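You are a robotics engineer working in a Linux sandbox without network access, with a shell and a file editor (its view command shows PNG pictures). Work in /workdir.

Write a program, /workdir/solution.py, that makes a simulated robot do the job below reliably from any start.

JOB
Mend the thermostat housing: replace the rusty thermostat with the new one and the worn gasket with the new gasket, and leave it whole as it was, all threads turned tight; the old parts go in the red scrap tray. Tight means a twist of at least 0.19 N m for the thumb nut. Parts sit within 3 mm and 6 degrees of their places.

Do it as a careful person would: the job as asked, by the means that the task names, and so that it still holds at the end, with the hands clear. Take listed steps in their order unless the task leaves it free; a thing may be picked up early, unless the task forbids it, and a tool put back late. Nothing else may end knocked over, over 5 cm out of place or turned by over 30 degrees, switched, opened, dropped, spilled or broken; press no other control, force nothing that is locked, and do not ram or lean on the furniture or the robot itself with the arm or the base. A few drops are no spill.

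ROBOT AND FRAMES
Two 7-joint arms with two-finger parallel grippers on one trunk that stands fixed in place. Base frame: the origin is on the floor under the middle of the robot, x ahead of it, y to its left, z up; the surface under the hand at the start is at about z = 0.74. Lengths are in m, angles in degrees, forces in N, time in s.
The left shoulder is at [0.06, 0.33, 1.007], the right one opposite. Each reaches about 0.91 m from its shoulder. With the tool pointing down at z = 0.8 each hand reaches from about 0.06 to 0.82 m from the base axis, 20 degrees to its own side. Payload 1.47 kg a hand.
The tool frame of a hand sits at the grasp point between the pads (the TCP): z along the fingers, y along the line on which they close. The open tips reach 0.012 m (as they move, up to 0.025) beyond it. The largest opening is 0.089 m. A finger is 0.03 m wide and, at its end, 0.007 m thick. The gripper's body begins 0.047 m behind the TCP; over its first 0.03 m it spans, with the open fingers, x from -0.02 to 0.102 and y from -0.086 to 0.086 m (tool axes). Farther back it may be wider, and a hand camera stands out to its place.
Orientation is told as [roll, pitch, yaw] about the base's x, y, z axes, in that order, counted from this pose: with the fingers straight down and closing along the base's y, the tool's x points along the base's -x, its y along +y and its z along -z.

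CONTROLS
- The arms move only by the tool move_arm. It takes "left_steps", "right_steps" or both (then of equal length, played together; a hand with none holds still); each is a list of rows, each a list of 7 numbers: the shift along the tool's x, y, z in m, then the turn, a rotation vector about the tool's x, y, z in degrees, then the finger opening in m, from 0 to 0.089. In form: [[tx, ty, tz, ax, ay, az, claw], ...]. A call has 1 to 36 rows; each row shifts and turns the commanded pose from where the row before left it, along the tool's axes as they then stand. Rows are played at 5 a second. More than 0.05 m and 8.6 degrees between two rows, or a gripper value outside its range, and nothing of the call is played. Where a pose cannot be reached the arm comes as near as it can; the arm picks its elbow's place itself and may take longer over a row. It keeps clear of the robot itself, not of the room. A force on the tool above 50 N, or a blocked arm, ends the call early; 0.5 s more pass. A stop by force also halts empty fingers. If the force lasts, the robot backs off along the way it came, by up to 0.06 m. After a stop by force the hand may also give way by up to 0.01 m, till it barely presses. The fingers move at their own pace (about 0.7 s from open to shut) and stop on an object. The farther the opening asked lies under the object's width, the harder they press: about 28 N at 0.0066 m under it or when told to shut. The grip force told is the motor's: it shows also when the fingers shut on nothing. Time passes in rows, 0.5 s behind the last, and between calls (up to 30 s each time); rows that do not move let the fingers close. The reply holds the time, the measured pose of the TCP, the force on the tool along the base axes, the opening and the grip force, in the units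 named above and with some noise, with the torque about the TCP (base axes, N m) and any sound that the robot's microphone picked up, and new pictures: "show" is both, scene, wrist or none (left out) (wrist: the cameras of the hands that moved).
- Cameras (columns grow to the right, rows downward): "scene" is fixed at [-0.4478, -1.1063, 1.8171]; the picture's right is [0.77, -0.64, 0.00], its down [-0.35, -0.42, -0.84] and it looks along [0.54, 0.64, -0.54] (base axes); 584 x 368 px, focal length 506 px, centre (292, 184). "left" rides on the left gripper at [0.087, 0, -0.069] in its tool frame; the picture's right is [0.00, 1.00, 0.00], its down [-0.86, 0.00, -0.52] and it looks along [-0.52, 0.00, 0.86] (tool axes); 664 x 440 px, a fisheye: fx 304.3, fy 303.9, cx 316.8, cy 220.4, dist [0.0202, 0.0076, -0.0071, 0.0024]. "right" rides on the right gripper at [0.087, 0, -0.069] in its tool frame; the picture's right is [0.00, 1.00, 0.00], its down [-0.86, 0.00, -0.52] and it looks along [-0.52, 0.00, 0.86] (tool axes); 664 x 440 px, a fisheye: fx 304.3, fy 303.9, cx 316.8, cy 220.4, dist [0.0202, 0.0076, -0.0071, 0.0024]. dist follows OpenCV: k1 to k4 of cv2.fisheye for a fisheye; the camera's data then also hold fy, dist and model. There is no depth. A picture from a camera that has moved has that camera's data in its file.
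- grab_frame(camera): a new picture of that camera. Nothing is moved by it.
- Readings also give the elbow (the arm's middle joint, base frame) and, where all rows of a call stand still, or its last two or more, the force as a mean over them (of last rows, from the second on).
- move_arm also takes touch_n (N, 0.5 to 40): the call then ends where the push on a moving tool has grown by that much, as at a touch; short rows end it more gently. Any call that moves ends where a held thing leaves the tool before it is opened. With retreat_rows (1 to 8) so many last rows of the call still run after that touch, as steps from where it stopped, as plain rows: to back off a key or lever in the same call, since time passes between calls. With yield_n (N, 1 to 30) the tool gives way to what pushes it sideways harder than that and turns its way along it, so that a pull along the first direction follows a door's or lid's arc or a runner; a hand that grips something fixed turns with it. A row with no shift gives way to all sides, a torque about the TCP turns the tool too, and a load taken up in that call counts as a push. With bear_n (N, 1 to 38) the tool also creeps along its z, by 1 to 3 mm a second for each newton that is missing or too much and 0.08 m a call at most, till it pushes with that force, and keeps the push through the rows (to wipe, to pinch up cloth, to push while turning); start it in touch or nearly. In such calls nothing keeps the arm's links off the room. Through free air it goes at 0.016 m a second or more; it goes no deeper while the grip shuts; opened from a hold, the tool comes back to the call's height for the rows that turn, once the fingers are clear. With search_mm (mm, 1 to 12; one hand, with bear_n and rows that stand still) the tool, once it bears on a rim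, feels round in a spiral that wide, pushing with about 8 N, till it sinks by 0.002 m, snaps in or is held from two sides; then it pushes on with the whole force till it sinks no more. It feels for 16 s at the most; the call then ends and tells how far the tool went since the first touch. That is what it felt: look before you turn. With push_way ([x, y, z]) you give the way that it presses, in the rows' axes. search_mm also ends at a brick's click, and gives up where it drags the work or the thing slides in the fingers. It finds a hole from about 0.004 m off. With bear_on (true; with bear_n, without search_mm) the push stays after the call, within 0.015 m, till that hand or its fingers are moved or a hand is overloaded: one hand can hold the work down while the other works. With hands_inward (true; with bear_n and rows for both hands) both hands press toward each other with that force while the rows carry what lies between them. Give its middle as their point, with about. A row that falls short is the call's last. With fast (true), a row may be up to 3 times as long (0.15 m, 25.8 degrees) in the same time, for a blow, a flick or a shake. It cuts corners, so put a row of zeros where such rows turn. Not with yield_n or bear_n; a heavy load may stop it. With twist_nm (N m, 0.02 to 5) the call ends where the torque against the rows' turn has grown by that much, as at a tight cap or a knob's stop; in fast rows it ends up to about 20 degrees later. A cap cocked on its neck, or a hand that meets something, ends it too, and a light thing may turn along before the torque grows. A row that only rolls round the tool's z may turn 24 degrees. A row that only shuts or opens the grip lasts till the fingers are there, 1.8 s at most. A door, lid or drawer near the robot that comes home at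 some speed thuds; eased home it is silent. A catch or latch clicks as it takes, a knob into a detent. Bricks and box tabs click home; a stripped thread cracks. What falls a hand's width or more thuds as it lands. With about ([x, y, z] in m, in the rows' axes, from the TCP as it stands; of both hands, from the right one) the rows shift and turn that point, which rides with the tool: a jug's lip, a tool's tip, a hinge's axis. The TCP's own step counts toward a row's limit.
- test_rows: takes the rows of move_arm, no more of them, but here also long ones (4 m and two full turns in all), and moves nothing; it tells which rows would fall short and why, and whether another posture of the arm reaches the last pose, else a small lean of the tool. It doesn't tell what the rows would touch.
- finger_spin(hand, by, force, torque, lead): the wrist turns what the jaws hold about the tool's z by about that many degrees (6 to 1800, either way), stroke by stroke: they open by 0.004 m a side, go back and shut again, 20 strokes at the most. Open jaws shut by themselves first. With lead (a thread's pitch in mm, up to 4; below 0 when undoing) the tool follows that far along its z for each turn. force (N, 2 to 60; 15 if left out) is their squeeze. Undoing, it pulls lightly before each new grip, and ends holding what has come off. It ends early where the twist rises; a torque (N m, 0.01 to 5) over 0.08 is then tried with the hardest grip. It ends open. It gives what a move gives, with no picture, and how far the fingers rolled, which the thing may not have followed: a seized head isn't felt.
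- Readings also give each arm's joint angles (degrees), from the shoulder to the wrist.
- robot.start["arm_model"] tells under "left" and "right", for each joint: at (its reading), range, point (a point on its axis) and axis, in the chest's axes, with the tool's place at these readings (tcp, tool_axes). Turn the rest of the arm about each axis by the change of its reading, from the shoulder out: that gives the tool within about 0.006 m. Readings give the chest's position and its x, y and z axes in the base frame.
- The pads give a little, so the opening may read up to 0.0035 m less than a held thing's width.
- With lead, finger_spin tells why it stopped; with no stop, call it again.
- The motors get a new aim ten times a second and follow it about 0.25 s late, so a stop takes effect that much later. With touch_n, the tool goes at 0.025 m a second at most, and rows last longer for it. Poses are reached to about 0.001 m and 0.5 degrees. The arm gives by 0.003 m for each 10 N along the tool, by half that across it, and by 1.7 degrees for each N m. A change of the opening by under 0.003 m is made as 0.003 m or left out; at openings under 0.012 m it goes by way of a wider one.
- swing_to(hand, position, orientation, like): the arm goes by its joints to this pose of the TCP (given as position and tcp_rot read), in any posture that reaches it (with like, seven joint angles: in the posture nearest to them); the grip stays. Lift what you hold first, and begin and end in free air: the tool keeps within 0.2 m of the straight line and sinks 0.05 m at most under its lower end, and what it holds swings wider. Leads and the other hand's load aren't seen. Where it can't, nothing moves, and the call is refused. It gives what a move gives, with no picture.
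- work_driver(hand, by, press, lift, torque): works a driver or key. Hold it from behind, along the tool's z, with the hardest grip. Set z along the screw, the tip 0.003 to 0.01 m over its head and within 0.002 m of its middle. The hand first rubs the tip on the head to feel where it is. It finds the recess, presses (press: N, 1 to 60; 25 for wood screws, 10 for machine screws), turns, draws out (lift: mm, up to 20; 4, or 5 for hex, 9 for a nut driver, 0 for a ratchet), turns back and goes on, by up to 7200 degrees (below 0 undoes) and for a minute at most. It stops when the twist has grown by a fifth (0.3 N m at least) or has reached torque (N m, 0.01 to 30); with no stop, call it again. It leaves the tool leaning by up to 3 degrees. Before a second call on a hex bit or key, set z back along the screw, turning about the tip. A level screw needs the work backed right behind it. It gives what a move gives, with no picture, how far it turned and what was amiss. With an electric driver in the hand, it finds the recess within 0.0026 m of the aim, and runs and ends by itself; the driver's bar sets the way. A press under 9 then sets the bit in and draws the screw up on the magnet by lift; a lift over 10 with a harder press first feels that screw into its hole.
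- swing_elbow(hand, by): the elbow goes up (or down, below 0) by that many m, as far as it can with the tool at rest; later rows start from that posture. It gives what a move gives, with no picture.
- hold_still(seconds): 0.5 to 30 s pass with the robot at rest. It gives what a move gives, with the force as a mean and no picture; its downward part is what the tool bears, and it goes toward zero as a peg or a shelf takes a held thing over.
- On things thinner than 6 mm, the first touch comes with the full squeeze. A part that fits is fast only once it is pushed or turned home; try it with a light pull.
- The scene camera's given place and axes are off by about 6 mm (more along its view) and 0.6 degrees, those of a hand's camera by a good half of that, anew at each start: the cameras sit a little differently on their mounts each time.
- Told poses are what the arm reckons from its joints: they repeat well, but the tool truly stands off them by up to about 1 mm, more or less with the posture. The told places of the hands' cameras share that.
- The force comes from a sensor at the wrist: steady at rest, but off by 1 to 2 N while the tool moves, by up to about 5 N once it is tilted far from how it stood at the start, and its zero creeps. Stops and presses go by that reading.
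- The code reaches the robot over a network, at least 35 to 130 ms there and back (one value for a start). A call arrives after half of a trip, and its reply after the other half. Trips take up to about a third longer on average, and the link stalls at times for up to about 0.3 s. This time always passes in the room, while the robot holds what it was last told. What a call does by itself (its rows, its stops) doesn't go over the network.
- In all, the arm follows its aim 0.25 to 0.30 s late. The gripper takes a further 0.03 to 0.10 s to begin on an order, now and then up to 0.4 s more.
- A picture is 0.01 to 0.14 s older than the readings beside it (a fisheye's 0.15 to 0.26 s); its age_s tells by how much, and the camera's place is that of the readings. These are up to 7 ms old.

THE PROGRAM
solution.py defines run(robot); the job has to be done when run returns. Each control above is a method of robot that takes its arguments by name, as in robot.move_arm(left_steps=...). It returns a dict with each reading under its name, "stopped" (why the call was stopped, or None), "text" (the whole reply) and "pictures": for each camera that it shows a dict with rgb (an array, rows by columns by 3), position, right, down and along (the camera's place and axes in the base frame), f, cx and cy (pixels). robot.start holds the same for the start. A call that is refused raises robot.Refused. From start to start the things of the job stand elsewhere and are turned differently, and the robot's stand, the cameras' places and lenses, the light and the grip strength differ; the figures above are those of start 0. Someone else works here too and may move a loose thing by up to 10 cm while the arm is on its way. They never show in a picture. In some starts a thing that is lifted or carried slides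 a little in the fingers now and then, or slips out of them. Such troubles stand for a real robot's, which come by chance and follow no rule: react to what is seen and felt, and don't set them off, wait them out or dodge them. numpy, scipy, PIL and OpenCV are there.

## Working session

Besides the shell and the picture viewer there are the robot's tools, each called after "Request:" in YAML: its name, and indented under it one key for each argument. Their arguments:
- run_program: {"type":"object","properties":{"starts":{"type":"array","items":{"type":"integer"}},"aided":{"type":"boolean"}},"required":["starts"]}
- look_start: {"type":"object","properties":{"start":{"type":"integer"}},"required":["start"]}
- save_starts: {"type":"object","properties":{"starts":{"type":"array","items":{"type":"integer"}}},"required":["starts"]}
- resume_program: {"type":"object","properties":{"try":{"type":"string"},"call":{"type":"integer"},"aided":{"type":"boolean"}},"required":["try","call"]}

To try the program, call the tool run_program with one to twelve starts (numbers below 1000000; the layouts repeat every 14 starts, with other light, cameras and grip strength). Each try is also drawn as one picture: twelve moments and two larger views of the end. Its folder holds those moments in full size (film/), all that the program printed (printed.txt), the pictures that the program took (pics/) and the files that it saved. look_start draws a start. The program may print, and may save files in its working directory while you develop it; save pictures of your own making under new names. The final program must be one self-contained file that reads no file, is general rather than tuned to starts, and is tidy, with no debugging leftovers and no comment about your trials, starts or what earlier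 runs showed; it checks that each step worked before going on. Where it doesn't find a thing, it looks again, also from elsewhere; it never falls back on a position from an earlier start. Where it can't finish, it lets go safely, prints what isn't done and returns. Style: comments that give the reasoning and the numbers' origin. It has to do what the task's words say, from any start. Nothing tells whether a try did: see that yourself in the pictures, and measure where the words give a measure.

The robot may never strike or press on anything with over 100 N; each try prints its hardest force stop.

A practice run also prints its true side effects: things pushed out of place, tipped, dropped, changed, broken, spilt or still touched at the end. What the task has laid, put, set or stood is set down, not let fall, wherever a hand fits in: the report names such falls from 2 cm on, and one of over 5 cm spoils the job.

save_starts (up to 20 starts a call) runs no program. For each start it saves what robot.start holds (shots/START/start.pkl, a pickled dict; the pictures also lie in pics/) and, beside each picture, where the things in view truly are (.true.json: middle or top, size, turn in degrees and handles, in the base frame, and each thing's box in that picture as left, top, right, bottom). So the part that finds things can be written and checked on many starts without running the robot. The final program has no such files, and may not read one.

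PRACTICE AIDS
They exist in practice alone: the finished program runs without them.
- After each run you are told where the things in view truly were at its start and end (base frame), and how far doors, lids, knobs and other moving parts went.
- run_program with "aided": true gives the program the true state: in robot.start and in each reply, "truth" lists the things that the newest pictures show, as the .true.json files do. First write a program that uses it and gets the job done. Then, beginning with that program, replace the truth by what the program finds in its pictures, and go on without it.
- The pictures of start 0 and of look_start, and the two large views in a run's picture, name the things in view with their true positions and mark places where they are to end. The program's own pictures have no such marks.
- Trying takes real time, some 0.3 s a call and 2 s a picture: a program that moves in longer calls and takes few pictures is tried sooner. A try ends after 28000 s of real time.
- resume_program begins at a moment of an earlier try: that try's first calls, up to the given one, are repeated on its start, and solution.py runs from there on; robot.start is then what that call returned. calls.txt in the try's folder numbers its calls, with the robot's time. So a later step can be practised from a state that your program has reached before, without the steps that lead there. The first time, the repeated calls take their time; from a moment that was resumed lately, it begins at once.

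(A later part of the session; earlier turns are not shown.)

Request:
run_program:
  starts: [0,5,6,7,8,9,10,11,12,13]
  aided: true

```text
start 0: the program ran to its end; ended at 79 s after 55 calls; force stops 0; side effects: none; picture: runs/013_start0/film.png
truly, at the start (base frame, m): new thermostat middle [0.439, -0.057, 0.763], turned 178.0 degrees; new gasket middle [0.487, -0.345, 0.746], turned -150.0 degrees; water outlet middle [0.65, 0.12, 0.855], turned -90.0 degrees; thumb nut middle [0.645, 0.174, 0.834], turned -90.0 degrees; thumb nut middle [0.645, 0.066, 0.834], turned -90.0 degrees; worn gasket middle [0.645, 0.12, 0.81], turned -90.0 degrees; red scrap tray top [0.567, 0.419, 0.744], turned -60.0 degrees; red scrap tray middle [0.567, 0.419, 0.752], turned -60.0 degrees; ribbed board middle [0.499, -0.25, 0.748], turned -69.0 degrees; drilled block middle [0.625, -0.09, 0.756], turned -90.0 degrees
truly, at the end (base frame, m): new thermostat middle [0.439, -0.057, 0.763], turned 178.0 degrees; new gasket middle [0.487, -0.345, 0.746], turned -150.0 degrees; water outlet middle [0.65, 0.12, 0.855], turned -90.0 degrees; thumb nut middle [0.645, 0.174, 0.834], turned -90.0 degrees; thumb nut middle [0.645, 0.066, 0.834], turned -90.0 degrees; worn gasket middle [0.645, 0.12, 0.81], turned -90.0 degrees; red scrap tray top [0.567, 0.419, 0.744], turned -60.0 degrees; drilled block middle [0.625, -0.09, 0.756], turned -90.0 degrees; ribbed board middle [0.499, -0.25, 0.748], turned -69.0 degrees; belt pulley middle [0.393, -0.318, 0.749], turned -71.0 degrees; red scrap tray middle [0.567, 0.419, 0.752], turned -60.0 degrees
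s0 4.8 [ 0.7 -0.2  0.6] [ 0.4  0.1 -0.1] [  79.9  -16.1  -78.2  102.9  -18.2   71.2 -134.8] [0.1  0.41 1.29]
c0 11.5 [ 0.2  0.3 -0.2] [-0.6 -1.   0. ] [0.3 0.1 0.2] [ 0.2  0.3 -0.5] [ 0.1  0.2 -0.1] [ 171.2  -35.  -134.8   76.3  -24.5   78.6  -84. ] [0.26 0.32 1.23]
c1 19.2 [-0.2 -0.4  0.1] [-0.4 -0.4 -0.2] [-0.2 -0.3 -0.1] [ 0.3  0.6 -0.7] [ 0.4  0.5 -0.5] [ 172.5  -31.1 -141.4   79.3  -19.4   76.3   21.7] [0.25 0.32 1.24]
c2 23.4 [-0.6 -0.7  0.4] [ 0.1 -0.3 -0.7] [ 162.7  -33.2 -130.    81.2  -25.5   77.2  133.5] [0.25 0.35 1.23]
c3 28.4 [ 0.  -0.2 -0.3] [-0.1 -0.5 -0.5] [-0.1 -0.4  0.3] [0.1 1.2 0.7] [0.  1.2 0.6] [ 146.3   -5.9 -125.5  120.8   -5.6   56.   169. ] [0.13 0.33 1.29]
s0 37.4 [ 0.3 -0.3  0.6] [ 0.2 -0.4  0.6] [  23.9    3.3  -19.3   97.4    1.1   69.4 -155.7] [ 0.13 -0.32  1.3 ]
c0 43.7 [-0.6 -0.5 -0.3] [ 0.7 -0.2  1. ] [ 0.   0.6 -0.1] [-0.3 -0.4 -0.1] [-0.5 -0.4 -0.2] [  42.    45.6   -6.7   52.3    5.1   70.2 -113.6] [ 0.25 -0.17  1.17]
c1 50.6 [-0.2 -0.3 -0.4] [ 0.1 -0.2 -0.6] [ 0.  -0.2  0.7] [-0.1 -0.1 -0.7] [-0.1 -0.1 -0.4] [ 50.4  48.1 -25.   50.9  20.1  72.4   0.9] [ 0.24 -0.15  1.17]
c2 55.0 [-0.2 -0.4 -0.8] [-0.1 -0.5 -0.5] [ 56.8  49.1 -43.   54.2  33.1  78.4 112.9] [ 0.23 -0.14  1.17]
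c3 59.7 [-0.4 -0.3 -0.4] [-0.1 -0.3 -0.7] [0.3 0.3 0.4] [0.3 0.3 0.2] [0.3 0.3 0.3] [ 78.2  36.4 -54.1  86.4  30.5  72.6 140.2] [ 0.14 -0.14  1.23]
g0 70.0 [ 0.7 -0.7  0. ] [ 0.7 -0.7  0.5] [  41.   -12.2  -39.8  121.3   -8.5   68.2 -115.3] [ 0.07 -0.37  1.3 ]
g1 72.6 [ 0.7 -1.1  0. ] [ 0.7 -0.8  0.1] [  35.5   10.4  -43.5  129.3   10.1   43.6 -135.1] [ 0.15 -0.31  1.29]
t0 77.0 [ 0.1 -0.6 -0.3] [ 0.3 -1.3 -0.1] [  54.    -7.6  -17.4  124.4   -2.7   63.1 -112. ] [ 0.08 -0.33  1.3 ]
t1 79.2 [ 0.4 -0.8 -0.2] [ 0.2 -1.1  0.3] [  52.9    6.7  -17.5  125.7    2.6   48.  -144.3] [ 0.12 -0.27  1.29]
real 101.60173726081848

start 5: the program ran to its end; ended at 85 s after 54 calls; force stops 0; side effects: none; picture: runs/013_start5/film.png
truly, at the start (base frame, m): new thermostat middle [0.611, -0.226, 0.763], turned -79.0 degrees; new gasket middle [0.596, -0.473, 0.757], turned 90.0 degrees; water outlet middle [0.55, -0.03, 0.855], turned -90.0 degrees; thumb nut middle [0.545, 0.024, 0.834], turned -90.0 degrees; thumb nut middle [0.545, -0.084, 0.834], turned -90.0 degrees; worn gasket middle [0.545, -0.03, 0.81], turned -90.0 degrees; red scrap tray top [0.61, 0.243, 0.744], turned -72.0 degrees
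truly, at the end (base frame, m): new thermostat middle [0.611, -0.226, 0.763], turned -79.0 degrees; new gasket middle [0.596, -0.473, 0.757], turned 90.0 degrees; water outlet middle [0.55, -0.03, 0.855], turned -90.0 degrees; thumb nut middle [0.545, 0.024, 0.834], turned -90.0 degrees; thumb nut middle [0.545, -0.084, 0.834], turned -90.0 degrees; worn gasket middle [0.545, -0.03, 0.81], turned -90.0 degrees; red scrap tray top [0.61, 0.243, 0.744], turned -72.0 degrees; drilled block middle [0.525, -0.24, 0.756], turned -90.0 degrees; thermostat leaflet middle [0.783, -0.155, 0.873], turned -95.0 degrees; ribbed board middle [0.555, -0.417, 0.748], turned -60.0 degrees; belt pulley middle [0.417, -0.43, 0.749], turned -92.0 degrees; red scrap tray middle [0.61, 0.243, 0.752], turned -72.0 degrees
s0 5.9 [-0.6  0.3 -0.5] [ 0.4  0.3 -0.3] [  36.9  -22.5  -21.2  121.5   -9.4   70.1 -120.9] [0.02 0.38 1.3 ]
c0 13.1 [0.2 1.  0.3] [-0.3  0.1 -0.4] [ 0.5 -0.5  0.5] [-0.5  0.1 -0.9] [-0.5  0.1 -0.7] [ 47.2  25.8 -10.3  81.    4.5  73.6 -83.5] [0.19 0.21 1.25]
c1 19.8 [-0.1 -0.1 -0.4] [ 0.   0.  -0.5] [-0.1  0.  -0.5] [-0.1  0.  -0.5] [-0.1  0.  -0.5] [ 58.4  24.9 -26.5  84.6  11.5  73.1  20.7] [0.17 0.2  1.25]
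c2 24.1 [ 0.3 -0.  -0.3] [ 0.  -0.3 -0.3] [ 71.   26.  -44.2  88.2  18.7  73.3 124.4] [0.15 0.19 1.25]
c3 36.8 [0.  0.1 1.1] [-0.2  0.2 -0.1] [-0.1  0.2  0. ] [-0.1  0.2  0. ] [-0.1  0.2  0. ] [  50.8    1.9   -8.9  122.8    0.4   55.3 -165.5] [0.11 0.29 1.3 ]
s0 45.9 [ 0.5 -0.1  0. ] [-0.   0.1 -0.2] [  30.4  -18.7  -36.8  115.9  -13.4   69.7 -154. ] [ 0.03 -0.39  1.3 ]
c0 52.0 [ 0.2  0.5 -0.5] [0.  0.  0.7] [-0.2  0.1 -0.4] [-0.1  0.1 -0.4] [-0.1  0.1 -0.3] [  44.5   15.9  -13.4   95.2    3.6   69.2 -119.9] [ 0.16 -0.25  1.27]
c1 59.0 [ 0.2 -0.6  0.1] [-0.8  0.1  0.3] [0.5 0.1 0.3] [0.2 0.1 0.3] [0.3 0.  0.3] [ 58.3  17.7 -29.7  94.7   9.2  70.1  -3.5] [ 0.15 -0.23  1.27]
c2 63.6 [ 0.4 -0.2  0.1] [ 0.4 -0.4 -0.3] [ 70.1  15.7 -46.1 100.5  12.2  68.7 110.5] [ 0.14 -0.23  1.28]
c3 68.5 [-0.5 -0.1 -0.2] [-0.1  0.1  0. ] [-0.1  0.1 -0.1] [ 0.9 -0.7  0.1] [ 0.8 -0.6  0. ] [ 80.9  -9.8 -48.1 128.6  -8.6  58.1 157.7] [ 0.1  -0.35  1.3 ]
g0 75.8 [0.1 0.3 1.7] [-0.1  0.   0.7] [ 149.6  -16.2 -161.9   91.7   -5.1   73.1  -11.5] [ 0.18 -0.38  1.27]
g1 78.0 [ 0.6 -0.4  1.2] [ 0.1 -0.4  0.8] [ 133.6  -16.9 -148.3  117.5  -12.    48.4   -7.8] [ 0.17 -0.4   1.27]
t0 85.0 [ 0.1 -0.5  0.4] [ 0.1 -0.3  0.4] [ 141.5  -17.4 -126.3  102.5  -15.1   67.8 -130.1] [ 0.18 -0.37  1.28]
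real 97.171382188797

start 6: the program ran to its end; ended at 78 s after 53 calls; force stops 0; side effects: none; picture: runs/013_start6/film.png
truly, at the start (base frame, m): new thermostat middle [0.466, 0.053, 0.763], turned 147.0 degrees; new gasket middle [0.678, -0.242, 0.757], turned 103.0 degrees; water outlet middle [0.65, 0.17, 0.855], turned -90.0 degrees; thumb nut middle [0.645, 0.224, 0.834], turned -90.0 degrees; thumb nut middle [0.645, 0.116, 0.834], turned -90.0 degrees; worn gasket middle [0.645, 0.17, 0.81], turned -90.0 degrees; red scrap tray top [0.751, 0.452, 0.744], turned -121.0 degrees
truly, at the end (base frame, m): new thermostat middle [0.466, 0.053, 0.763], turned 147.0 degrees; new gasket middle [0.678, -0.242, 0.757], turned 103.0 degrees; water outlet middle [0.65, 0.17, 0.855], turned -90.0 degrees; thumb nut middle [0.645, 0.224, 0.834], turned -90.0 degrees; thumb nut middle [0.645, 0.116, 0.834], turned -90.0 degrees; worn gasket middle [0.645, 0.17, 0.81], turned -90.0 degrees; red scrap tray top [0.751, 0.452, 0.744], turned -121.0 degrees; drilled block middle [0.625, -0.04, 0.756], turned -90.0 degrees; ribbed board middle [0.639, -0.175, 0.748], turned -77.0 degrees; belt pulley middle [0.517, -0.23, 0.749], turned -92.0 degrees
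s0 7.8 [ 0.2 -0.8  0.3] [-0.  -0.1  0.5] [  78.5  -12.4  -84.4  101.3  -14.4   70.2 -143.1] [0.1  0.4  1.29]
c0 14.8 [-0.1 -0.1  0.2] [-0.1  0.2 -0.1] [0.  0.1 0. ] [ 0.   0.2 -0.1] [ 0.   0.2 -0.1] [ 163.8  -30.9 -134.2   82.4  -22.1   76.   -89.2] [0.24 0.34 1.24]
c1 21.6 [-0.2  0.   0. ] [-0.2  0.2  0.4] [ 0.  -0.1 -0.5] [ 0.  -0.2 -0.2] [ 0.  -0.2 -0.2] [ 159.4  -30.5 -131.1   84.3  -23.4   75.7   20. ] [0.24 0.36 1.24]
c2 25.9 [-0.9 -0.5 -0.1] [-0.8 -0.5  0. ] [ 158.   -28.5 -133.    86.1  -21.3   74.8  127.2] [0.23 0.36 1.25]
c3 31.1 [-0.6 -0.4 -0.2] [ 0.   0.3 -0.1] [0.  0.2 0. ] [0.  0.2 0. ] [0.  0.2 0. ] [ 144.2   -1.4 -130.   124.    -1.5   55.1  164.8] [0.12 0.32 1.3 ]
s0 39.1 [0.1 0.1 0.2] [ 0.2 -0.1  0.6] [  23.6    4.8  -13.8   95.4    1.4   70.  -150.3] [ 0.13 -0.31  1.29]
c0 45.3 [0.23 0.14 1.7 ] [-0.37  0.64 -1.2 ] [-0.47 -0.46  0.2 ] [-0.37 -0.36  0.4 ] [-0.37 -0.36  0.5 ] [  43.    46.2   -3.1   52.5    2.6   65.4 -109.9] [ 0.24 -0.16  1.17]
c1 52.4 [ 0.73 -0.36 -0.1 ] [-0.47  0.04  0.6 ] [-0.37 -0.26  0.1 ] [ 0.33 -0.16 -0.2 ] [ 0.33 -0.26  0.1 ] [ 52.1  48.2 -21.9  51.4  18.2  67.    4.5] [ 0.23 -0.14  1.17]
c2 56.9 [0.2 0.6 0.2] [0.4 0.3 0. ] [ 57.8  50.6 -39.6  52.2  32.7  71.6 116.5] [ 0.22 -0.14  1.16]
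c3 61.7 [ 0.8 -0.5  0.2] [ 0.5 -0.3 -0.1] [-0.5  0.8  0.2] [-0.4 -0.4  0.3] [-0.4 -0.4  0.2] [ 73.   40.5 -46.7  76.   29.3  75.4 146.1] [ 0.16 -0.13  1.21]
g0 67.5 [ 1.2  0.2 -0.2] [ 1.2  0.5 -0.1] [ 28.3  34.7 -31.4  68.1  17.4  81.4 -14.1] [ 0.25 -0.26  1.22]
g1 69.8 [2.12 0.15 1.1 ] [1.82 0.25 0.5 ] [ 34.3  30.5 -31.5  99.1  18.6  55.8 -17.4] [ 0.23 -0.25  1.24]
t0 76.1 [0.7 0.1 0.1] [ 0.8 -0.3  0.2] [  48.8   10.1   -5.2  104.1    0.9   65.9 -107. ] [ 0.13 -0.26  1.29]
t1 78.4 [ 1.1 -0.7  0.5] [ 1.1 -0.5  1. ] [  51.1   22.5   -8.9  103.5    4.1   54.3 -106.6] [ 0.17 -0.21  1.26]
real 102.37431597709656

start 7: the program ran to its end; ended at 81 s after 53 calls; force stops 0; side effects: none; picture: runs/013_start7/film.png
truly, at the start (base frame, m): new thermostat middle [0.501, 0.038, 0.763], turned 118.0 degrees; new gasket middle [0.761, -0.246, 0.757], turned 158.0 degrees; water outlet middle [0.65, 0.17, 0.855], turned -90.0 degrees; thumb nut middle [0.645, 0.224, 0.834], turned -90.0 degrees; thumb nut middle [0.645, 0.116, 0.834], turned -90.0 degrees; worn gasket middle [0.645, 0.17, 0.81], turned -90.0 degrees; red scrap tray top [0.76, 0.404, 0.744], turned -112.0 degrees; belt pulley middle [0.517, -0.23, 0.749], turned -92.0 degrees; drilled block middle [0.625, -0.04, 0.756], turned -90.0 degrees
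truly, at the end (base frame, m): new thermostat middle [0.501, 0.038, 0.763], turned 118.0 degrees; new gasket middle [0.761, -0.246, 0.757], turned 158.0 degrees; water outlet middle [0.65, 0.17, 0.855], turned -90.0 degrees; thumb nut middle [0.645, 0.224, 0.834], turned -90.0 degrees; thumb nut middle [0.645, 0.116, 0.834], turned -90.0 degrees; worn gasket middle [0.645, 0.17, 0.81], turned -90.0 degrees; red scrap tray top [0.76, 0.404, 0.744], turned -112.0 degrees; drilled block middle [0.625, -0.04, 0.756], turned -90.0 degrees; belt pulley middle [0.517, -0.23, 0.749], turned -92.0 degrees; ribbed board middle [0.726, -0.235, 0.748], turned -58.0 degrees
s0 6.9 [-0.4 -1.   0.2] [-0.   0.3  0.5] [  47.5   -1.   -60.3  101.6   -1.3   68.7 -152.7] [0.11 0.34 1.3 ]
c0 13.9 [0.2 1.6 0.5] [-0.6 -2.  -0.6] [ 0.1  0.4 -0.4] [0.2 0.1 0.8] [0.2 0.1 0.7] [  51.8   31.4  -46.7   81.9   23.    76.7 -116.1] [0.2  0.21 1.24]
c1 21.9 [-0.6  0.3  0.7] [-0.6  0.4  0.4] [-0.2 -0.4  0.1] [-0.2 -0.4  0.3] [-0.2 -0.4  0.2] [ 36.9  24.9 -27.   84.5  11.6  73.4  -1.3] [0.21 0.25 1.25]
c2 26.0 [-0.1  0.2 -0.7] [-0.5  0.1 -0.2] [ 46.8  26.9 -42.3  86.4  18.5  73.8 102.2] [0.2  0.23 1.25]
c3 31.1 [-0.6 -0.5  0.1] [ 0.1  0.1 -0.4] [0.1 0.3 0.5] [ 0.   0.4 -0.6] [ 0.   0.3 -0.5] [ 66.4   1.5 -52.9 124.1   1.5  54.9 162.7] [0.11 0.31 1.3 ]
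s0 40.7 [-0.4 -0.7  0.1] [-0.4 -0.8  0.1] [  26.5    4.6  -16.8   95.9    1.5   69.6 -150.4] [ 0.13 -0.31  1.3 ]
c0 46.7 [-1.57 -0.86 -0.1 ] [ 0.63  0.64 -0.3 ] [0.03 0.34 1.4 ] [ 0.03  0.04 -0.3 ] [ 0.03 -0.06 -0.4 ] [  44.3   46.3   -5.5   52.7    4.4   65.1 -110.2] [ 0.24 -0.16  1.17]
c1 53.4 [-0.37 -0.96  0.1 ] [ 0.03 -0.06 -0.2 ] [ 0.03 -0.26  0.3 ] [-0.07 -0.16  0.2 ] [ 0.03 -0.26  0.2 ] [ 53.4  48.3 -24.5  51.9  20.3  67.    3.6] [ 0.23 -0.14  1.17]
c2 57.9 [-0.6 -0.2  1. ] [-0.2 -1.   0.4] [ 58.9  50.8 -42.   52.9  34.6  71.8 115.8] [ 0.22 -0.13  1.16]
c3 62.5 [-0.9 -1.5  0.6] [ 0.6 -0.1  0.1] [ 0.4 -0.1  0. ] [-0.1  0.8  0.1] [0.  0.6 0. ] [ 74.9  42.6 -50.6  75.1  32.5  76.9 144.8] [ 0.16 -0.13  1.2 ]
g0 71.8 [0.5 0.5 1.3] [ 0.7 -0.6  0.7] [ 16.3  44.9 -19.5  50.9  14.7  75.8 -66.9] [ 0.3  -0.28  1.18]
g1 74.4 [ 0.43 -0.04  0.2 ] [ 0.43 -0.04  0.3 ] [ 14.5  52.1 -20.8  60.1  17.5  70.3 -72.6] [ 0.32 -0.28  1.15]
t0 78.9 [ 0.5 -1.2  0. ] [ 0.4 -0.8 -0.1] [  42.    12.8   -2.   100.6    0.3   66.4 -110.1] [ 0.15 -0.25  1.28]
t1 81.1 [0.6 0.1 0.4] [ 0.3 -0.2 -0.3] [ 46.4  25.4  -7.6  99.4   3.8  55.4 -80.7] [ 0.18 -0.21  1.25]
real 94.73794627189636

start 8: the program ran to its end; ended at 82 s after 55 calls; force stops 0; side effects: none; picture: runs/013_start8/film.png
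truly, at the start (base frame, m): new thermostat middle [0.41, -0.084, 0.763], turned -2.0 degrees; new gasket middle [0.733, -0.364, 0.755], turned -59.0 degrees; water outlet middle [0.6, 0.07, 0.855], turned -90.0 degrees; thumb nut middle [0.595, 0.124, 0.834], turned -90.0 degrees; thumb nut middle [0.595, 0.016, 0.834], turned -90.0 degrees; worn gasket middle [0.595, 0.07, 0.81], turned -90.0 degrees; red scrap tray top [0.603, 0.318, 0.744], turned -77.0 degrees; drilled block middle [0.575, -0.14, 0.756], turned -90.0 degrees; red scrap tray middle [0.603, 0.318, 0.752], turned -77.0 degrees; belt pulley middle [0.467, -0.33, 0.749], turned -92.0 degrees
truly, at the end (base frame, m): new thermostat middle [0.41, -0.084, 0.763], turned -2.0 degrees; new gasket middle [0.733, -0.364, 0.755], turned -59.0 degrees; water outlet middle [0.6, 0.07, 0.855], turned -90.0 degrees; thumb nut middle [0.595, 0.124, 0.834], turned -90.0 degrees; thumb nut middle [0.595, 0.016, 0.834], turned -90.0 degrees; worn gasket middle [0.595, 0.07, 0.81], turned -90.0 degrees; red scrap tray top [0.603, 0.318, 0.744], turned -77.0 degrees; drilled block middle [0.575, -0.14, 0.756], turned -90.0 degrees; belt pulley middle [0.467, -0.33, 0.749], turned -92.0 degrees; ribbed board middle [0.698, -0.273, 0.748], turned -90.0 degrees; red scrap tray middle [0.603, 0.318, 0.752], turned -77.0 degrees
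s0 5.0 [-0.1  0.4 -0.3] [-0.2 -0.1 -0.1] [  42.5  -17.2  -38.8  114.5  -12.6   69.1 -132.6] [0.05 0.39 1.3 ]
c0 10.7 [ 0.8 -0.1  0.8] [-1.   0.1 -0.5] [ 0.  -0.1 -0.2] [-0.1 -0.1 -0.3] [-0.1 -0.1 -0.3] [ 50.7  24.5 -28.1  85.5  11.6  72.7 -98.8] [0.18 0.22 1.25]
c1 17.4 [0.3 0.3 0.4] [0.4 0.  0.1] [-0.5  0.2  0.2] [-0.4  0.2  0.1] [ 0.5 -0.2  0. ] [ 63.   27.2 -46.5  87.5  20.3  74.    3.9] [0.17 0.2  1.25]
c2 23.0 [ 0.3 -0.6 -0.5] [ 0.2 -0.7 -0.7] [ 58.4  23.4 -41.1  90.5  15.9  72.  114.7] [0.17 0.22 1.26]
c3 28.0 [-0.4 -0.4 -0.4] [ 0.  -0.3 -0.3] [0.3 0.5 0. ] [ 0.1 -0.3 -0.1] [ 0.1 -0.3 -0.1] [ 73.3  -1.3 -45.1 126.1  -1.   55.1 165.9] [0.1  0.31 1.3 ]
s0 35.6 [ 0.9 -0.3  0.4] [ 0.2 -0.2  0. ] [  36.7   -8.7  -33.9  109.    -5.9   68.2 -155.6] [ 0.08 -0.35  1.3 ]
c0 43.3 [ 0.8 -1.5  1.1] [-0.2  1.  -1.3] [-0.6  0.2  0. ] [ 0.4 -0.3 -0.3] [ 0.4 -0.3 -0.2] [  47.6   40.5  -17.5   58.7   11.4   82.5 -117.4] [ 0.23 -0.17  1.2 ]
c1 50.2 [ 0.5 -0.2  0. ] [ 0.5 -0.3 -0.1] [-0.5  0.1  0. ] [-0.5  0.2  0. ] [-0.5  0.2 -0.1] [ 58.2  44.2 -38.   58.3  25.7  85.   -3.6] [ 0.21 -0.15  1.19]
c2 56.0 [ 0.4 -0.5  0.2] [ 0.4 -0.6  0.1] [ 54.8  35.6 -30.7  69.8  17.7  79.1 115.6] [ 0.2  -0.18  1.22]
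c3 60.8 [-0.5 -0.6  0. ] [-0.2  0.1 -0.3] [ 0.9 -0.3  1.3] [ 0.1  0.2 -0.3] [ 0.2  0.1 -0.3] [ 72.1  14.3 -37.8 107.1  10.2  61.8 150.4] [ 0.12 -0.23  1.28]
g0 65.6 [-0.3 -0.3 -0.3] [-0.4 -0.2  0. ] [ 17.1  47.1 -42.1  52.2  30.3  85.5 134.1] [ 0.3  -0.29  1.18]
g1 68.6 [0.54 0.25 0.7 ] [0.44 0.15 0.5 ] [ 15.3  61.7 -36.9  49.   33.5  73.4 136.5] [ 0.34 -0.29  1.11]
t0 80.0 [ 0.3 -0.5  0.6] [ 0.5 -0.5  0.8] [  52.8  -15.6  -16.3  131.9   -5.    63.1 -110.7] [ 0.05 -0.36  1.3 ]
t1 82.2 [0.3 0.1 0.9] [ 0.  -0.2  0.6] [  54.7   -0.6  -19.7  134.1    0.    46.3 -142.8] [ 0.1 -0.3  1.3]
real 106.91204738616943

start 9: the program ran to its end; ended at 86 s after 56 calls; force stops 0; side effects: none; picture: runs/013_start9/film.png
truly, at the start (base frame, m): new thermostat middle [0.485, -0.355, 0.763], turned 122.0 degrees; new gasket middle [0.542, -0.5, 0.762], turned 105.0 degrees; water outlet middle [0.6, -0.03, 0.855], turned -90.0 degrees; thumb nut middle [0.595, 0.024, 0.834], turned -90.0 degrees; thumb nut middle [0.595, -0.084, 0.834], turned -90.0 degrees; worn gasket middle [0.595, -0.03, 0.81], turned -90.0 degrees; red scrap tray top [0.664, 0.199, 0.744], turned -54.0 degrees; drilled block middle [0.575, -0.24, 0.756], turned -90.0 degrees; belt pulley middle [0.495, -0.5, 0.749], turned -69.0 degrees
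truly, at the end (base frame, m): new thermostat middle [0.485, -0.355, 0.763], turned 122.0 degrees; new gasket middle [0.542, -0.5, 0.762], turned 105.0 degrees; water outlet middle [0.6, -0.03, 0.855], turned -90.0 degrees; thumb nut middle [0.595, 0.024, 0.834], turned -90.0 degrees; thumb nut middle [0.595, -0.084, 0.834], turned -90.0 degrees; worn gasket middle [0.595, -0.03, 0.81], turned -90.0 degrees; red scrap tray top [0.664, 0.199, 0.744], turned -54.0 degrees; ribbed board middle [0.597, -0.427, 0.748], turned -66.0 degrees; drilled block middle [0.575, -0.24, 0.756], turned -90.0 degrees; belt pulley middle [0.495, -0.5, 0.749], turned -69.0 degrees
s0 6.0 [-0.7  0.   0.6] [-0.6  0.1  0.3] [  30.1  -12.1  -17.9  113.2   -4.6   68.5 -126.2] [0.06 0.35 1.3 ]
c0 11.8 [-0.1 -0.5  0. ] [-0.1  0.1  0.2] [-0.1  0.1  0.2] [0.  0.2 0.1] [-0.1  0.1  0.2] [ 41.7  35.5  -8.3  65.6   4.8  79.  -85.9] [0.22 0.19 1.22]
c1 18.3 [0.2 0.6 0.2] [-0.5 -0.2 -1. ] [-0.2 -0.3  0.2] [-0.3 -0.3  0.2] [-0.3 -0.3  0.2] [ 52.3  34.7 -26.3  70.   14.9  78.7  17.2] [0.2  0.18 1.22]
c2 22.5 [-0.7 -0.5  0.4] [-0.5 -0.3  0.3] [ 63.3  36.6 -45.1  73.8  25.6  79.6 119.5] [0.19 0.16 1.22]
c3 35.1 [ 0.1 -0.2  0.5] [ 0.4 -0.4  0.6] [-0.8 -0.  -0.5] [ 0.9  0.5 -0.2] [ 0.8  0.5 -0.2] [  41.7    8.8   -3.8  114.4    0.6   56.6 -165.3] [0.13 0.27 1.29]
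s0 44.1 [-0.1 -0.7  0.6] [ 0.  -0.2 -0.3] [  30.6   -6.9  -39.7  107.    -5.2   68.2 -161.3] [ 0.08 -0.36  1.3 ]
c0 51.6 [-0.1 -0.5  0.2] [-0.8  0.6 -0.4] [ 0.2  0.  -0.2] [0.1 0.1 0.8] [0.1 0.1 0.9] [  45.2   25.7  -19.7   82.     9.    73.7 -125.2] [ 0.19 -0.22  1.25]
c1 58.4 [ 0.4 -0.2  0.3] [ 0.2 -0.1  0.1] [ 0.2 -0.1  0. ] [-0.6  0.5  0. ] [-0.6  0.5  0.1] [ 58.9  29.5 -38.8  81.5  18.8  75.6 -11.2] [ 0.18 -0.19  1.24]
c2 64.2 [0.  0.1 0.6] [ 0.  -0.2  0.2] [ 48.7  22.5 -27.3  87.9  10.8  72.2 109.9] [ 0.18 -0.23  1.26]
c3 68.9 [-0.2  0.9  0.1] [ 0.6 -1.   0. ] [0.  0.6 0. ] [-0.6 -0.5  0. ] [-0.5 -0.4  0. ] [ 57.6   1.6 -30.  119.9   1.2  58.6 147. ] [ 0.11 -0.3   1.3 ]
g0 74.8 [ 0.4 -0.1 -0.3] [ 0.3  0.1 -0.3] [ 33.   12.3 -57.4 102.7  11.   71.1 -42.4] [ 0.16 -0.32  1.29]
g1 77.0 [-0.4   0.14 -0.3 ] [-0.1   0.34  0.  ] [ 31.7  14.5 -56.3 125.2  16.3  47.9 -49.7] [ 0.17 -0.31  1.28]
t0 84.2 [ 0.  -0.1  0.2] [ 0.1 -0.1  0.7] [  41.2  -19.5  -43.5  130.4  -14.8   64.7 -144. ] [ 0.04 -0.4   1.3 ]
t1 86.4 [ 0.3 -0.4  0.2] [ 0.3 -0.3  0. ] [  41.6   -1.   -44.8  134.5   -1.4   46.1 -124.3] [ 0.11 -0.34  1.3 ]
real 107.13940787315369

start 10: the program ran to its end; ended at 85 s after 55 calls; force stops 0; side effects: none; picture: runs/013_start10/film.png
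truly, at the start (base frame, m): new thermostat middle [0.799, 0.015, 0.763], turned 4.0 degrees; new gasket middle [0.737, -0.276, 0.762], turned -70.0 degrees; water outlet middle [0.7, 0.12, 0.855], turned -90.0 degrees; thumb nut middle [0.695, 0.174, 0.834], turned -90.0 degrees; thumb nut middle [0.695, 0.066, 0.834], turned -90.0 degrees; worn gasket middle [0.695, 0.12, 0.81], turned -90.0 degrees; red scrap tray top [0.638, 0.387, 0.744], turned -100.0 degrees
truly, at the end (base frame, m): new thermostat middle [0.799, 0.015, 0.763], turned 4.0 degrees; new gasket middle [0.737, -0.276, 0.762], turned -70.0 degrees; water outlet middle [0.7, 0.12, 0.855], turned -90.0 degrees; thumb nut middle [0.695, 0.174, 0.834], turned -90.0 degrees; thumb nut middle [0.695, 0.066, 0.834], turned -90.0 degrees; worn gasket middle [0.695, 0.12, 0.81], turned -90.0 degrees; red scrap tray top [0.638, 0.387, 0.744], turned -100.0 degrees; drilled block middle [0.675, -0.09, 0.756], turned -90.0 degrees; thermostat leaflet middle [1.008, 0.045, 0.873], turned -76.0 degrees; ribbed board middle [0.716, -0.287, 0.748], turned -55.0 degrees; belt pulley middle [0.567, -0.28, 0.749], turned -92.0 degrees; red scrap tray middle [0.638, 0.387, 0.752], turned -100.0 degrees
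s0 6.3 [ 0.  -0.8  0.2] [-0.1 -0.4 -0.1] [  51.6   16.9  -68.7   91.7   17.9   72.3 -159.1] [0.16 0.28 1.28]
c0 12.8 [-0.2  0.   0.1] [-0.2  0.1  0.1] [-0.2  0.1  0.1] [-0.2  0.1  0.1] [-0.2  0.1  0.1] [  45.5   49.5  -51.6   55.6   36.6   88.5 -114.8] [0.26 0.18 1.17]
c1 21.6 [ 0.1  1.3 -0.9] [-0.3 -0.3 -0.8] [-0.1 -0.1  0.3] [-0.2 -0.1  0.2] [-0.2 -0.2  0.2] [ 35.2  41.1 -28.6  60.2  18.3  82.6   0.3] [0.26 0.22 1.2 ]
c2 25.8 [-0.5  0.2 -0.8] [-0.6 -0.1 -0.9] [ 42.1  43.2 -43.9  62.8  28.4  83.8 103.8] [0.25 0.2  1.2 ]
c3 32.8 [ 0.1 -0.2  0. ] [ 0.  -0.2 -0.1] [ 0.  -0.3 -0.1] [ 0.  -0.3 -0.1] [ 0.  -0.2 -0.1] [ 58.2  16.5 -43.9 109.4  13.1  59.4 155.9] [0.15 0.25 1.28]
s0 42.5 [-0.5 -1.   0.7] [-0.5 -1.   0.6] [  32.7   15.9  -33.8   83.8   10.1   73.3 -161.2] [ 0.18 -0.29  1.28]
c0 48.2 [ 0.48 -0.64  0.5 ] [-0.82  0.66 -1.1 ] [-0.02 -0.54  0.  ] [0.68 0.16 0.2 ] [0.58 0.16 0.  ] [  46.1   47.1  -19.9   53.    16.5   66.1 -120.4] [ 0.25 -0.16  1.17]
c1 55.0 [-0.12 -0.14  0.2 ] [ 0.18 -0.64  0.3 ] [ 0.18 -0.64  0.3 ] [-0.42  0.16  0.2 ] [-0.42  0.16  0.3 ] [ 55.   50.9 -39.7  52.3  33.4  69.5  -6.3] [ 0.23 -0.14  1.16]
c2 59.5 [-0.2 -0.3  0.3] [-0.2 -0.3  0.3] [ 56.5  55.6 -53.2  50.4  45.6  73.4 107.7] [ 0.24 -0.14  1.15]
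c3 66.0 [-0.5 -0.8  0.5] [ 0.1 -0.1  0.4] [-0.1  0.1 -0.9] [0.1 0.1 0.2] [0.1 0.1 0.1] [ 54.   37.2 -27.5  73.   17.   73.9 146.6] [ 0.21 -0.17  1.21]
g0 70.5 [ 0.1 -0.5  0.3] [ 0.  -0.5  0.2] [ 22.5  44.4 -35.3  54.8  25.   81.1 154.2] [ 0.29 -0.27  1.19]
g1 73.1 [-0.08 -0.4   0.2 ] [-0.08 -0.4  -0.1 ] [ 20.5  58.3 -31.1  53.3  28.6  66.5 153.9] [ 0.33 -0.26  1.12]
t0 84.6 [-0.48 -0.41 -0.4 ] [-0.58 -0.41 -0.2 ] [  16.3   49.    17.3   50.9  -14.7   65.7 -119.8] [ 0.3  -0.24  1.16]
real 104.63785338401794

start 11: the program ran to its end; ended at 92 s after 58 calls; force stops 0; side effects: none; picture: runs/013_start11/film.png
truly, at the start (base frame, m): new thermostat middle [0.426, -0.1, 0.763], turned -71.0 degrees; new gasket middle [0.556, -0.389, 0.757], turned 34.0 degrees; water outlet middle [0.6, 0.02, 0.855], turned -90.0 degrees; thumb nut middle [0.595, 0.074, 0.834], turned -90.0 degrees; thumb nut middle [0.595, -0.034, 0.834], turned -90.0 degrees; worn gasket middle [0.595, 0.02, 0.81], turned -90.0 degrees; red scrap tray top [0.484, 0.298, 0.744], turned -59.0 degrees
truly, at the end (base frame, m): new thermostat middle [0.426, -0.1, 0.763], turned -71.0 degrees; new gasket middle [0.556, -0.389, 0.757], turned 34.0 degrees; water outlet middle [0.6, 0.02, 0.855], turned -90.0 degrees; thumb nut middle [0.595, 0.074, 0.834], turned -90.0 degrees; thumb nut middle [0.595, -0.034, 0.834], turned -90.0 degrees; worn gasket middle [0.595, 0.02, 0.81], turned -90.0 degrees; red scrap tray top [0.484, 0.298, 0.744], turned -59.0 degrees; drilled block middle [0.575, -0.19, 0.756], turned -90.0 degrees; belt pulley middle [0.467, -0.38, 0.749], turned -92.0 degrees; ribbed board middle [0.586, -0.356, 0.748], turned -80.0 degrees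; red scrap tray middle [0.484, 0.298, 0.752], turned -59.0 degrees
s0 5.9 [ 0.2  0.1 -0.3] [ 0.2  0.1 -0.4] [  40.5  -15.3  -32.1  114.5   -9.4   68.7 -128.8] [0.05 0.37 1.3 ]
c0 11.9 [ 0.2  0.2 -0.7] [0.4 0.5 0.5] [-0.1 -1.  -0.2] [0.2 0.3 1. ] [0.1 0.1 0.9] [ 48.4  29.9 -22.1  76.2  11.1  76.2 -93.5] [0.2  0.2  1.24]
c1 18.8 [0.2 0.1 0.1] [0.4 0.1 0.2] [0.4 0.1 0.2] [0.4 0.1 0.2] [0.4 0.1 0.2] [ 60.8  31.5 -41.4  79.7  20.9  76.5   8.7] [0.18 0.18 1.24]
c2 24.5 [ 0.7 -0.2  0.1] [0.7 0.1 0.3] [ 52.8  26.5 -30.7  83.2  13.8  74.1 120.9] [0.18 0.21 1.25]
c3 37.2 [ 1.2 -0.3 -0.9] [ 0.1 -0.2 -0.3] [ 0.2 -0.2 -0.3] [ 0.2 -0.2 -0.3] [ 0.2 -0.2 -0.3] [  29.8    3.6    3.6  120.9   -0.3   55.5 -164.6] [0.12 0.29 1.3 ]
s0 46.4 [-0.2  0.3  0. ] [-0.5  0.   0.1] [  41.8   -9.7  -43.8  108.6   -8.    68.3 -159. ] [ 0.08 -0.36  1.3 ]
c0 54.2 [ 0.5 -0.9  0.1] [-0.4  1.5  0.1] [ 0.3 -0.4 -0.1] [-0.4 -0.2 -0.4] [-0.4 -0.2 -0.2] [  51.1   32.7  -24.7   72.8   13.2   77.2 -122.9] [ 0.2  -0.19  1.23]
c1 61.2 [ 0.1 -0.4 -0.7] [ 0.  -0.3  0.3] [ 0.  -0.2  0.2] [ 0.  -0.2  0.2] [ 0.  -0.2  0.2] [ 62.6  37.7 -44.   71.6  25.6  80.4  -9.5] [ 0.19 -0.16  1.22]
c2 67.2 [-0.4 -0.5 -0.2] [-0.3 -0.7 -0.3] [ 56.5  29.4 -34.6  80.4  16.7  75.3 111.1] [ 0.18 -0.19  1.24]
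c3 72.4 [-0.6  0.1 -0.3] [-0.2  0.2 -0.2] [ 0.6 -0.8 -0.2] [-0.2  0.8  0. ] [-0.1  0.7  0. ] [ 72.2   8.2 -40.8 113.9   6.   60.  148.6] [ 0.12 -0.26  1.29]
g0 76.7 [-0.6  0.  -1.3] [-0.4 -0.5 -1.2] [ 49.    8.7 -59.2 106.    7.8  69.9  43.3] [ 0.14 -0.31  1.29]
g1 79.2 [-0.64 -0.35 -0.9 ] [-0.64 -0.25 -0.8 ] [ 51.4  14.1 -54.9 126.3  15.8  46.5  42.3] [ 0.16 -0.28  1.28]
t0 89.0 [-0.3  0.1 -0.9] [-0.1 -0.2 -0.9] [  59.4  -15.6  -25.3  131.3   -7.6   63.  -111.3] [ 0.06 -0.37  1.3 ]
t1 91.5 [ 0.8 -0.2 -0.9] [ 0.4 -0.5 -0.9] [ 56.    0.5 -24.  133.2   0.7  46.2 -77.5] [ 0.11 -0.3   1.3 ]
real 115.48703098297119

start 12: the program ran to its end; ended at 82 s after 53 calls; force stops 0; side effects: none; picture: runs/013_start12/film.png
truly, at the start (base frame, m): new thermostat middle [0.449, 0.012, 0.763], turned -144.0 degrees; new gasket middle [0.802, -0.241, 0.757], turned 39.0 degrees; water outlet middle [0.7, 0.17, 0.855], turned -90.0 degrees; thumb nut middle [0.695, 0.224, 0.834], turned -90.0 degrees; thumb nut middle [0.695, 0.116, 0.834], turned -90.0 degrees; worn gasket middle [0.695, 0.17, 0.81], turned -90.0 degrees; red scrap tray top [0.643, 0.434, 0.744], turned -104.0 degrees; belt pulley middle [0.567, -0.23, 0.749], turned -92.0 degrees; drilled block middle [0.675, -0.04, 0.756], turned -90.0 degrees
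truly, at the end (base frame, m): new thermostat middle [0.449, 0.012, 0.763], turned -144.0 degrees; new gasket middle [0.802, -0.241, 0.757], turned 39.0 degrees; water outlet middle [0.7, 0.17, 0.855], turned -90.0 degrees; thumb nut middle [0.695, 0.224, 0.834], turned -90.0 degrees; thumb nut middle [0.695, 0.116, 0.834], turned -90.0 degrees; worn gasket middle [0.695, 0.17, 0.81], turned -90.0 degrees; red scrap tray top [0.643, 0.434, 0.744], turned -104.0 degrees; drilled block middle [0.675, -0.04, 0.756], turned -90.0 degrees; belt pulley middle [0.567, -0.23, 0.749], turned -92.0 degrees; ribbed board middle [0.743, -0.203, 0.748], turned -73.0 degrees; red scrap tray middle [0.643, 0.434, 0.752], turned -104.0 degrees
s0 8.2 [-0.3 -1.2  0.2] [ 0.2 -0.2  0.1] [ 123.5  -14.2 -128.6   89.3  -12.6   72.1 -144. ] [0.15 0.39 1.28]
c0 14.2 [ 0.4  0.6 -0.2] [-0.2 -0.2  0.1] [-0.2 -0.2  0.1] [-0.2 -0.2  0.1] [ 0.3 -0.5  0.4] [ 169.5  -44.2 -132.1   63.   -31.3   84.8  -88.9] [0.29 0.33 1.19]
c1 21.1 [ 0.7 -0.2 -0.3] [0.  0.7 1.1] [ 0.8  0.  -0.3] [-0.8 -0.5 -0.4] [-0.6 -0.4 -0.1] [ 166.8  -42.4 -132.5   65.9  -30.1   83.6   19.6] [0.29 0.34 1.2 ]
c2 25.4 [ 0.4 -0.3  0.5] [ 0.6 -0.4  0.5] [ 164.9  -40.6 -134.2   68.   -28.    82.1  127.1] [0.28 0.35 1.21]
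c3 30.8 [ 0.5 -0.1 -0.4] [ 0.5 -0.2  0.9] [ 0.4 -0.1 -0.8] [-0.8  0.2  0.4] [-0.7  0.2  0.4] [ 150.7  -13.2 -135.3  113.   -11.    58.1  170.7] [0.17 0.35 1.28]
s0 39.1 [ 0.4 -0.3  0.1] [ 0.2  0.2 -0.6] [  30.    16.3  -24.7   82.1    7.5   73.2 -154.6] [ 0.18 -0.28  1.27]
c0 45.1 [-0.12 -0.31  1.1 ] [-0.02  0.79 -1.7 ] [ 0.48 -0.71  0.8 ] [-0.22  0.69 -0.6 ] [-0.12  0.59 -0.2 ] [  47.7   46.7  -16.8   53.3   13.7   65.6 -116.1] [ 0.24 -0.16  1.17]
c1 52.1 [-1.12  0.39 -0.1 ] [-0.02  0.29  0.  ] [-0.12  0.29  0.  ] [-0.12  0.29  0.  ] [-0.12  0.29  0.  ] [ 55.5  49.5 -33.8  52.7  28.1  67.9  -1.6] [ 0.23 -0.14  1.16]
c2 56.7 [-0.37  0.67  0.1 ] [-0.57  0.27  0.3 ] [ 58.6  53.7 -48.4  51.5  41.   71.6 111.8] [ 0.23 -0.13  1.15]
c3 61.8 [-0.2  0.4  1.2] [-0.1  0.2 -0.7] [ 0.  -0.  -0.2] [ 0.  -0.  -0.1] [ 0.  -0.  -0.1] [ 65.9  53.6 -54.5  57.8  40.9  85.4 142.1] [ 0.2  -0.12  1.16]
g0 66.5 [-0.11 -0.11  0.4 ] [-0.21 -0.21  0.1 ] [ 26.7  50.6 -43.5  51.   35.6  72.4  44.7] [ 0.3  -0.25  1.16]
g1 69.0 [-0.53  0.14 -0.4 ] [-0.33  0.24 -0.1 ] [ 28.7  61.6 -41.   51.8  37.9  71.   47.2] [ 0.32 -0.23  1.11]
t0 77.4 [-0.2  1.1  0.3] [-0.4  1.2 -0.1] [  58.9    2.5  -17.1  113.7    0.6   63.9 -108.2] [ 0.11 -0.28  1.3 ]
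t1 81.7 [0.2 0.1 0.7] [-0.3  0.3  0.8] [ 69.2  17.3 -29.8 113.8  10.9  51.7  -2.4] [ 0.13 -0.22  1.27]
real 103.48803305625916

start 13: the program ran to its end; ended at 94 s after 56 calls; force stops 0; side effects: none; picture: runs/013_start13/film.png
truly, at the start (base frame, m): new thermostat middle [0.501, -0.192, 0.763], turned -157.0 degrees; new gasket middle [0.612, -0.436, 0.758], turned 137.0 degrees; water outlet middle [0.65, -0.03, 0.855], turned -90.0 degrees; thumb nut middle [0.645, 0.024, 0.834], turned -90.0 degrees; thumb nut middle [0.645, -0.084, 0.834], turned -90.0 degrees; worn gasket middle [0.645, -0.03, 0.81], turned -90.0 degrees; red scrap tray top [0.575, 0.235, 0.744], turned -75.0 degrees; drilled block middle [0.625, -0.24, 0.756], turned -90.0 degrees; belt pulley middle [0.517, -0.43, 0.749], turned -92.0 degrees
truly, at the end (base frame, m): new thermostat middle [0.501, -0.192, 0.763], turned -157.0 degrees; new gasket middle [0.612, -0.436, 0.758], turned 137.0 degrees; water outlet middle [0.65, -0.03, 0.855], turned -90.0 degrees; thumb nut middle [0.645, 0.024, 0.834], turned -90.0 degrees; thumb nut middle [0.645, -0.084, 0.834], turned -90.0 degrees; worn gasket middle [0.645, -0.03, 0.81], turned -90.0 degrees; red scrap tray top [0.575, 0.235, 0.744], turned -75.0 degrees; drilled block middle [0.625, -0.24, 0.756], turned -90.0 degrees; belt pulley middle [0.517, -0.43, 0.749], turned -92.0 degrees; ribbed board middle [0.669, -0.459, 0.748], turned -114.0 degrees; red scrap tray middle [0.575, 0.235, 0.752], turned -75.0 degrees; thermostat leaflet middle [0.865, 0.008, 0.873], turned -79.0 degrees
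s0 6.6 [0.4 0.3 0.3] [-0.  -0.2  0.5] [  25.4   -2.   -16.   103.2   -0.6   68.7 -130.6] [0.1  0.33 1.3 ]
c0 14.1 [ 0.4 -0.1  0.5] [-1.  -0.1 -0.3] [ 0.2 -0.8 -0.9] [0.4 0.4 0.5] [0.4 0.3 0.2] [ 36.5  43.1  -5.2  54.    3.8  79.  -87.9] [0.25 0.19 1.18]
c1 21.0 [ 0.5 -0.7  0.1] [-0.6 -0.4  0.1] [-0.5 -0.3  0. ] [ 0.5 -0.2 -0.5] [ 0.5 -0.1 -0.4] [ 44.5  44.3 -23.4  53.9  16.5  82.4  15.4] [0.24 0.18 1.18]
c2 25.3 [-0.1 -0.5 -0.6] [-0.1 -0.6 -0.3] [ 51.1  47.1 -40.6  54.3  28.6  86.8 119.3] [0.24 0.16 1.18]
c3 38.2 [ 0.4 -0.8 -1.3] [-0.5 -0.7 -0.2] [ 0.5  0.3 -0.4] [ 0.5  0.3 -0.4] [ 0.5  0.3 -0.4] [  33.1   16.1    1.9  104.6   -0.5   59.1 -164.6] [0.17 0.26 1.27]
s0 47.8 [ 0.1 -0.6 -0.4] [-0.2 -0.2 -0.2] [  26.5    5.7  -39.3   95.9    4.1   69.6 -167.7] [ 0.14 -0.33  1.3 ]
c0 56.0 [ 0.6 -1.9  0.3] [-0.5  1.3  0.3] [-0.1 -0.4 -0.1] [-0.3 -0.2 -0.5] [-0.3 -0.2 -0.4] [  40.9   36.9  -20.8   65.1   12.4   80.1 -128.2] [ 0.24 -0.2   1.21]
c1 63.0 [ 0.  -1.1 -1. ] [0.  0.  0.4] [ 0.  -0.1  0.3] [0.  0.  0.3] [ 0.  -0.1  0.3] [ 51.6  41.5 -40.6  63.9  25.6  83.2 -14.4] [ 0.23 -0.18  1.2 ]
c2 69.3 [ 0.1 -1.1 -0.1] [ 0.1 -1.2 -0.3] [ 39.6  32.1 -21.8  73.   11.8  77.  108.3] [ 0.22 -0.22  1.23]
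c3 74.1 [-0.2 -1.3 -0.1] [-0.2  0.2 -0.3] [-0.1  0.1 -0.2] [-0.1  0.1 -0.2] [-0.1  0.1 -0.2] [ 50.8  10.8 -27.2 109.6   5.8  60.7 140.9] [ 0.14 -0.27  1.29]
g0 81.3 [ 0.2 -0.8  0.8] [-0.2 -1.1  0.6] [ 10.4  18.5 -25.6  89.7   8.2  73.6 -63.3] [ 0.2  -0.33  1.27]
g1 83.6 [-0.2  -1.13  0.3 ] [-0.3  -0.93  0.3 ] [  9.1  21.9 -27.  110.   12.6  50.8 -71.2] [ 0.21 -0.33  1.26]
t0 89.0 [ 0.1 -1.1 -0.3] [-0.1 -0.8  0.2] [  27.5   -8.2  -11.   125.3   -1.9   62.7 -132.5] [ 0.07 -0.34  1.3 ]
t1 93.7 [ 0.3 -1.5 -0.7] [ 0.1 -1.3 -0.9] [ 24.8   5.6  -7.7 127.    0.8  47.3  -6.3] [ 0.14 -0.3   1.29]
real 114.85321569442749
```

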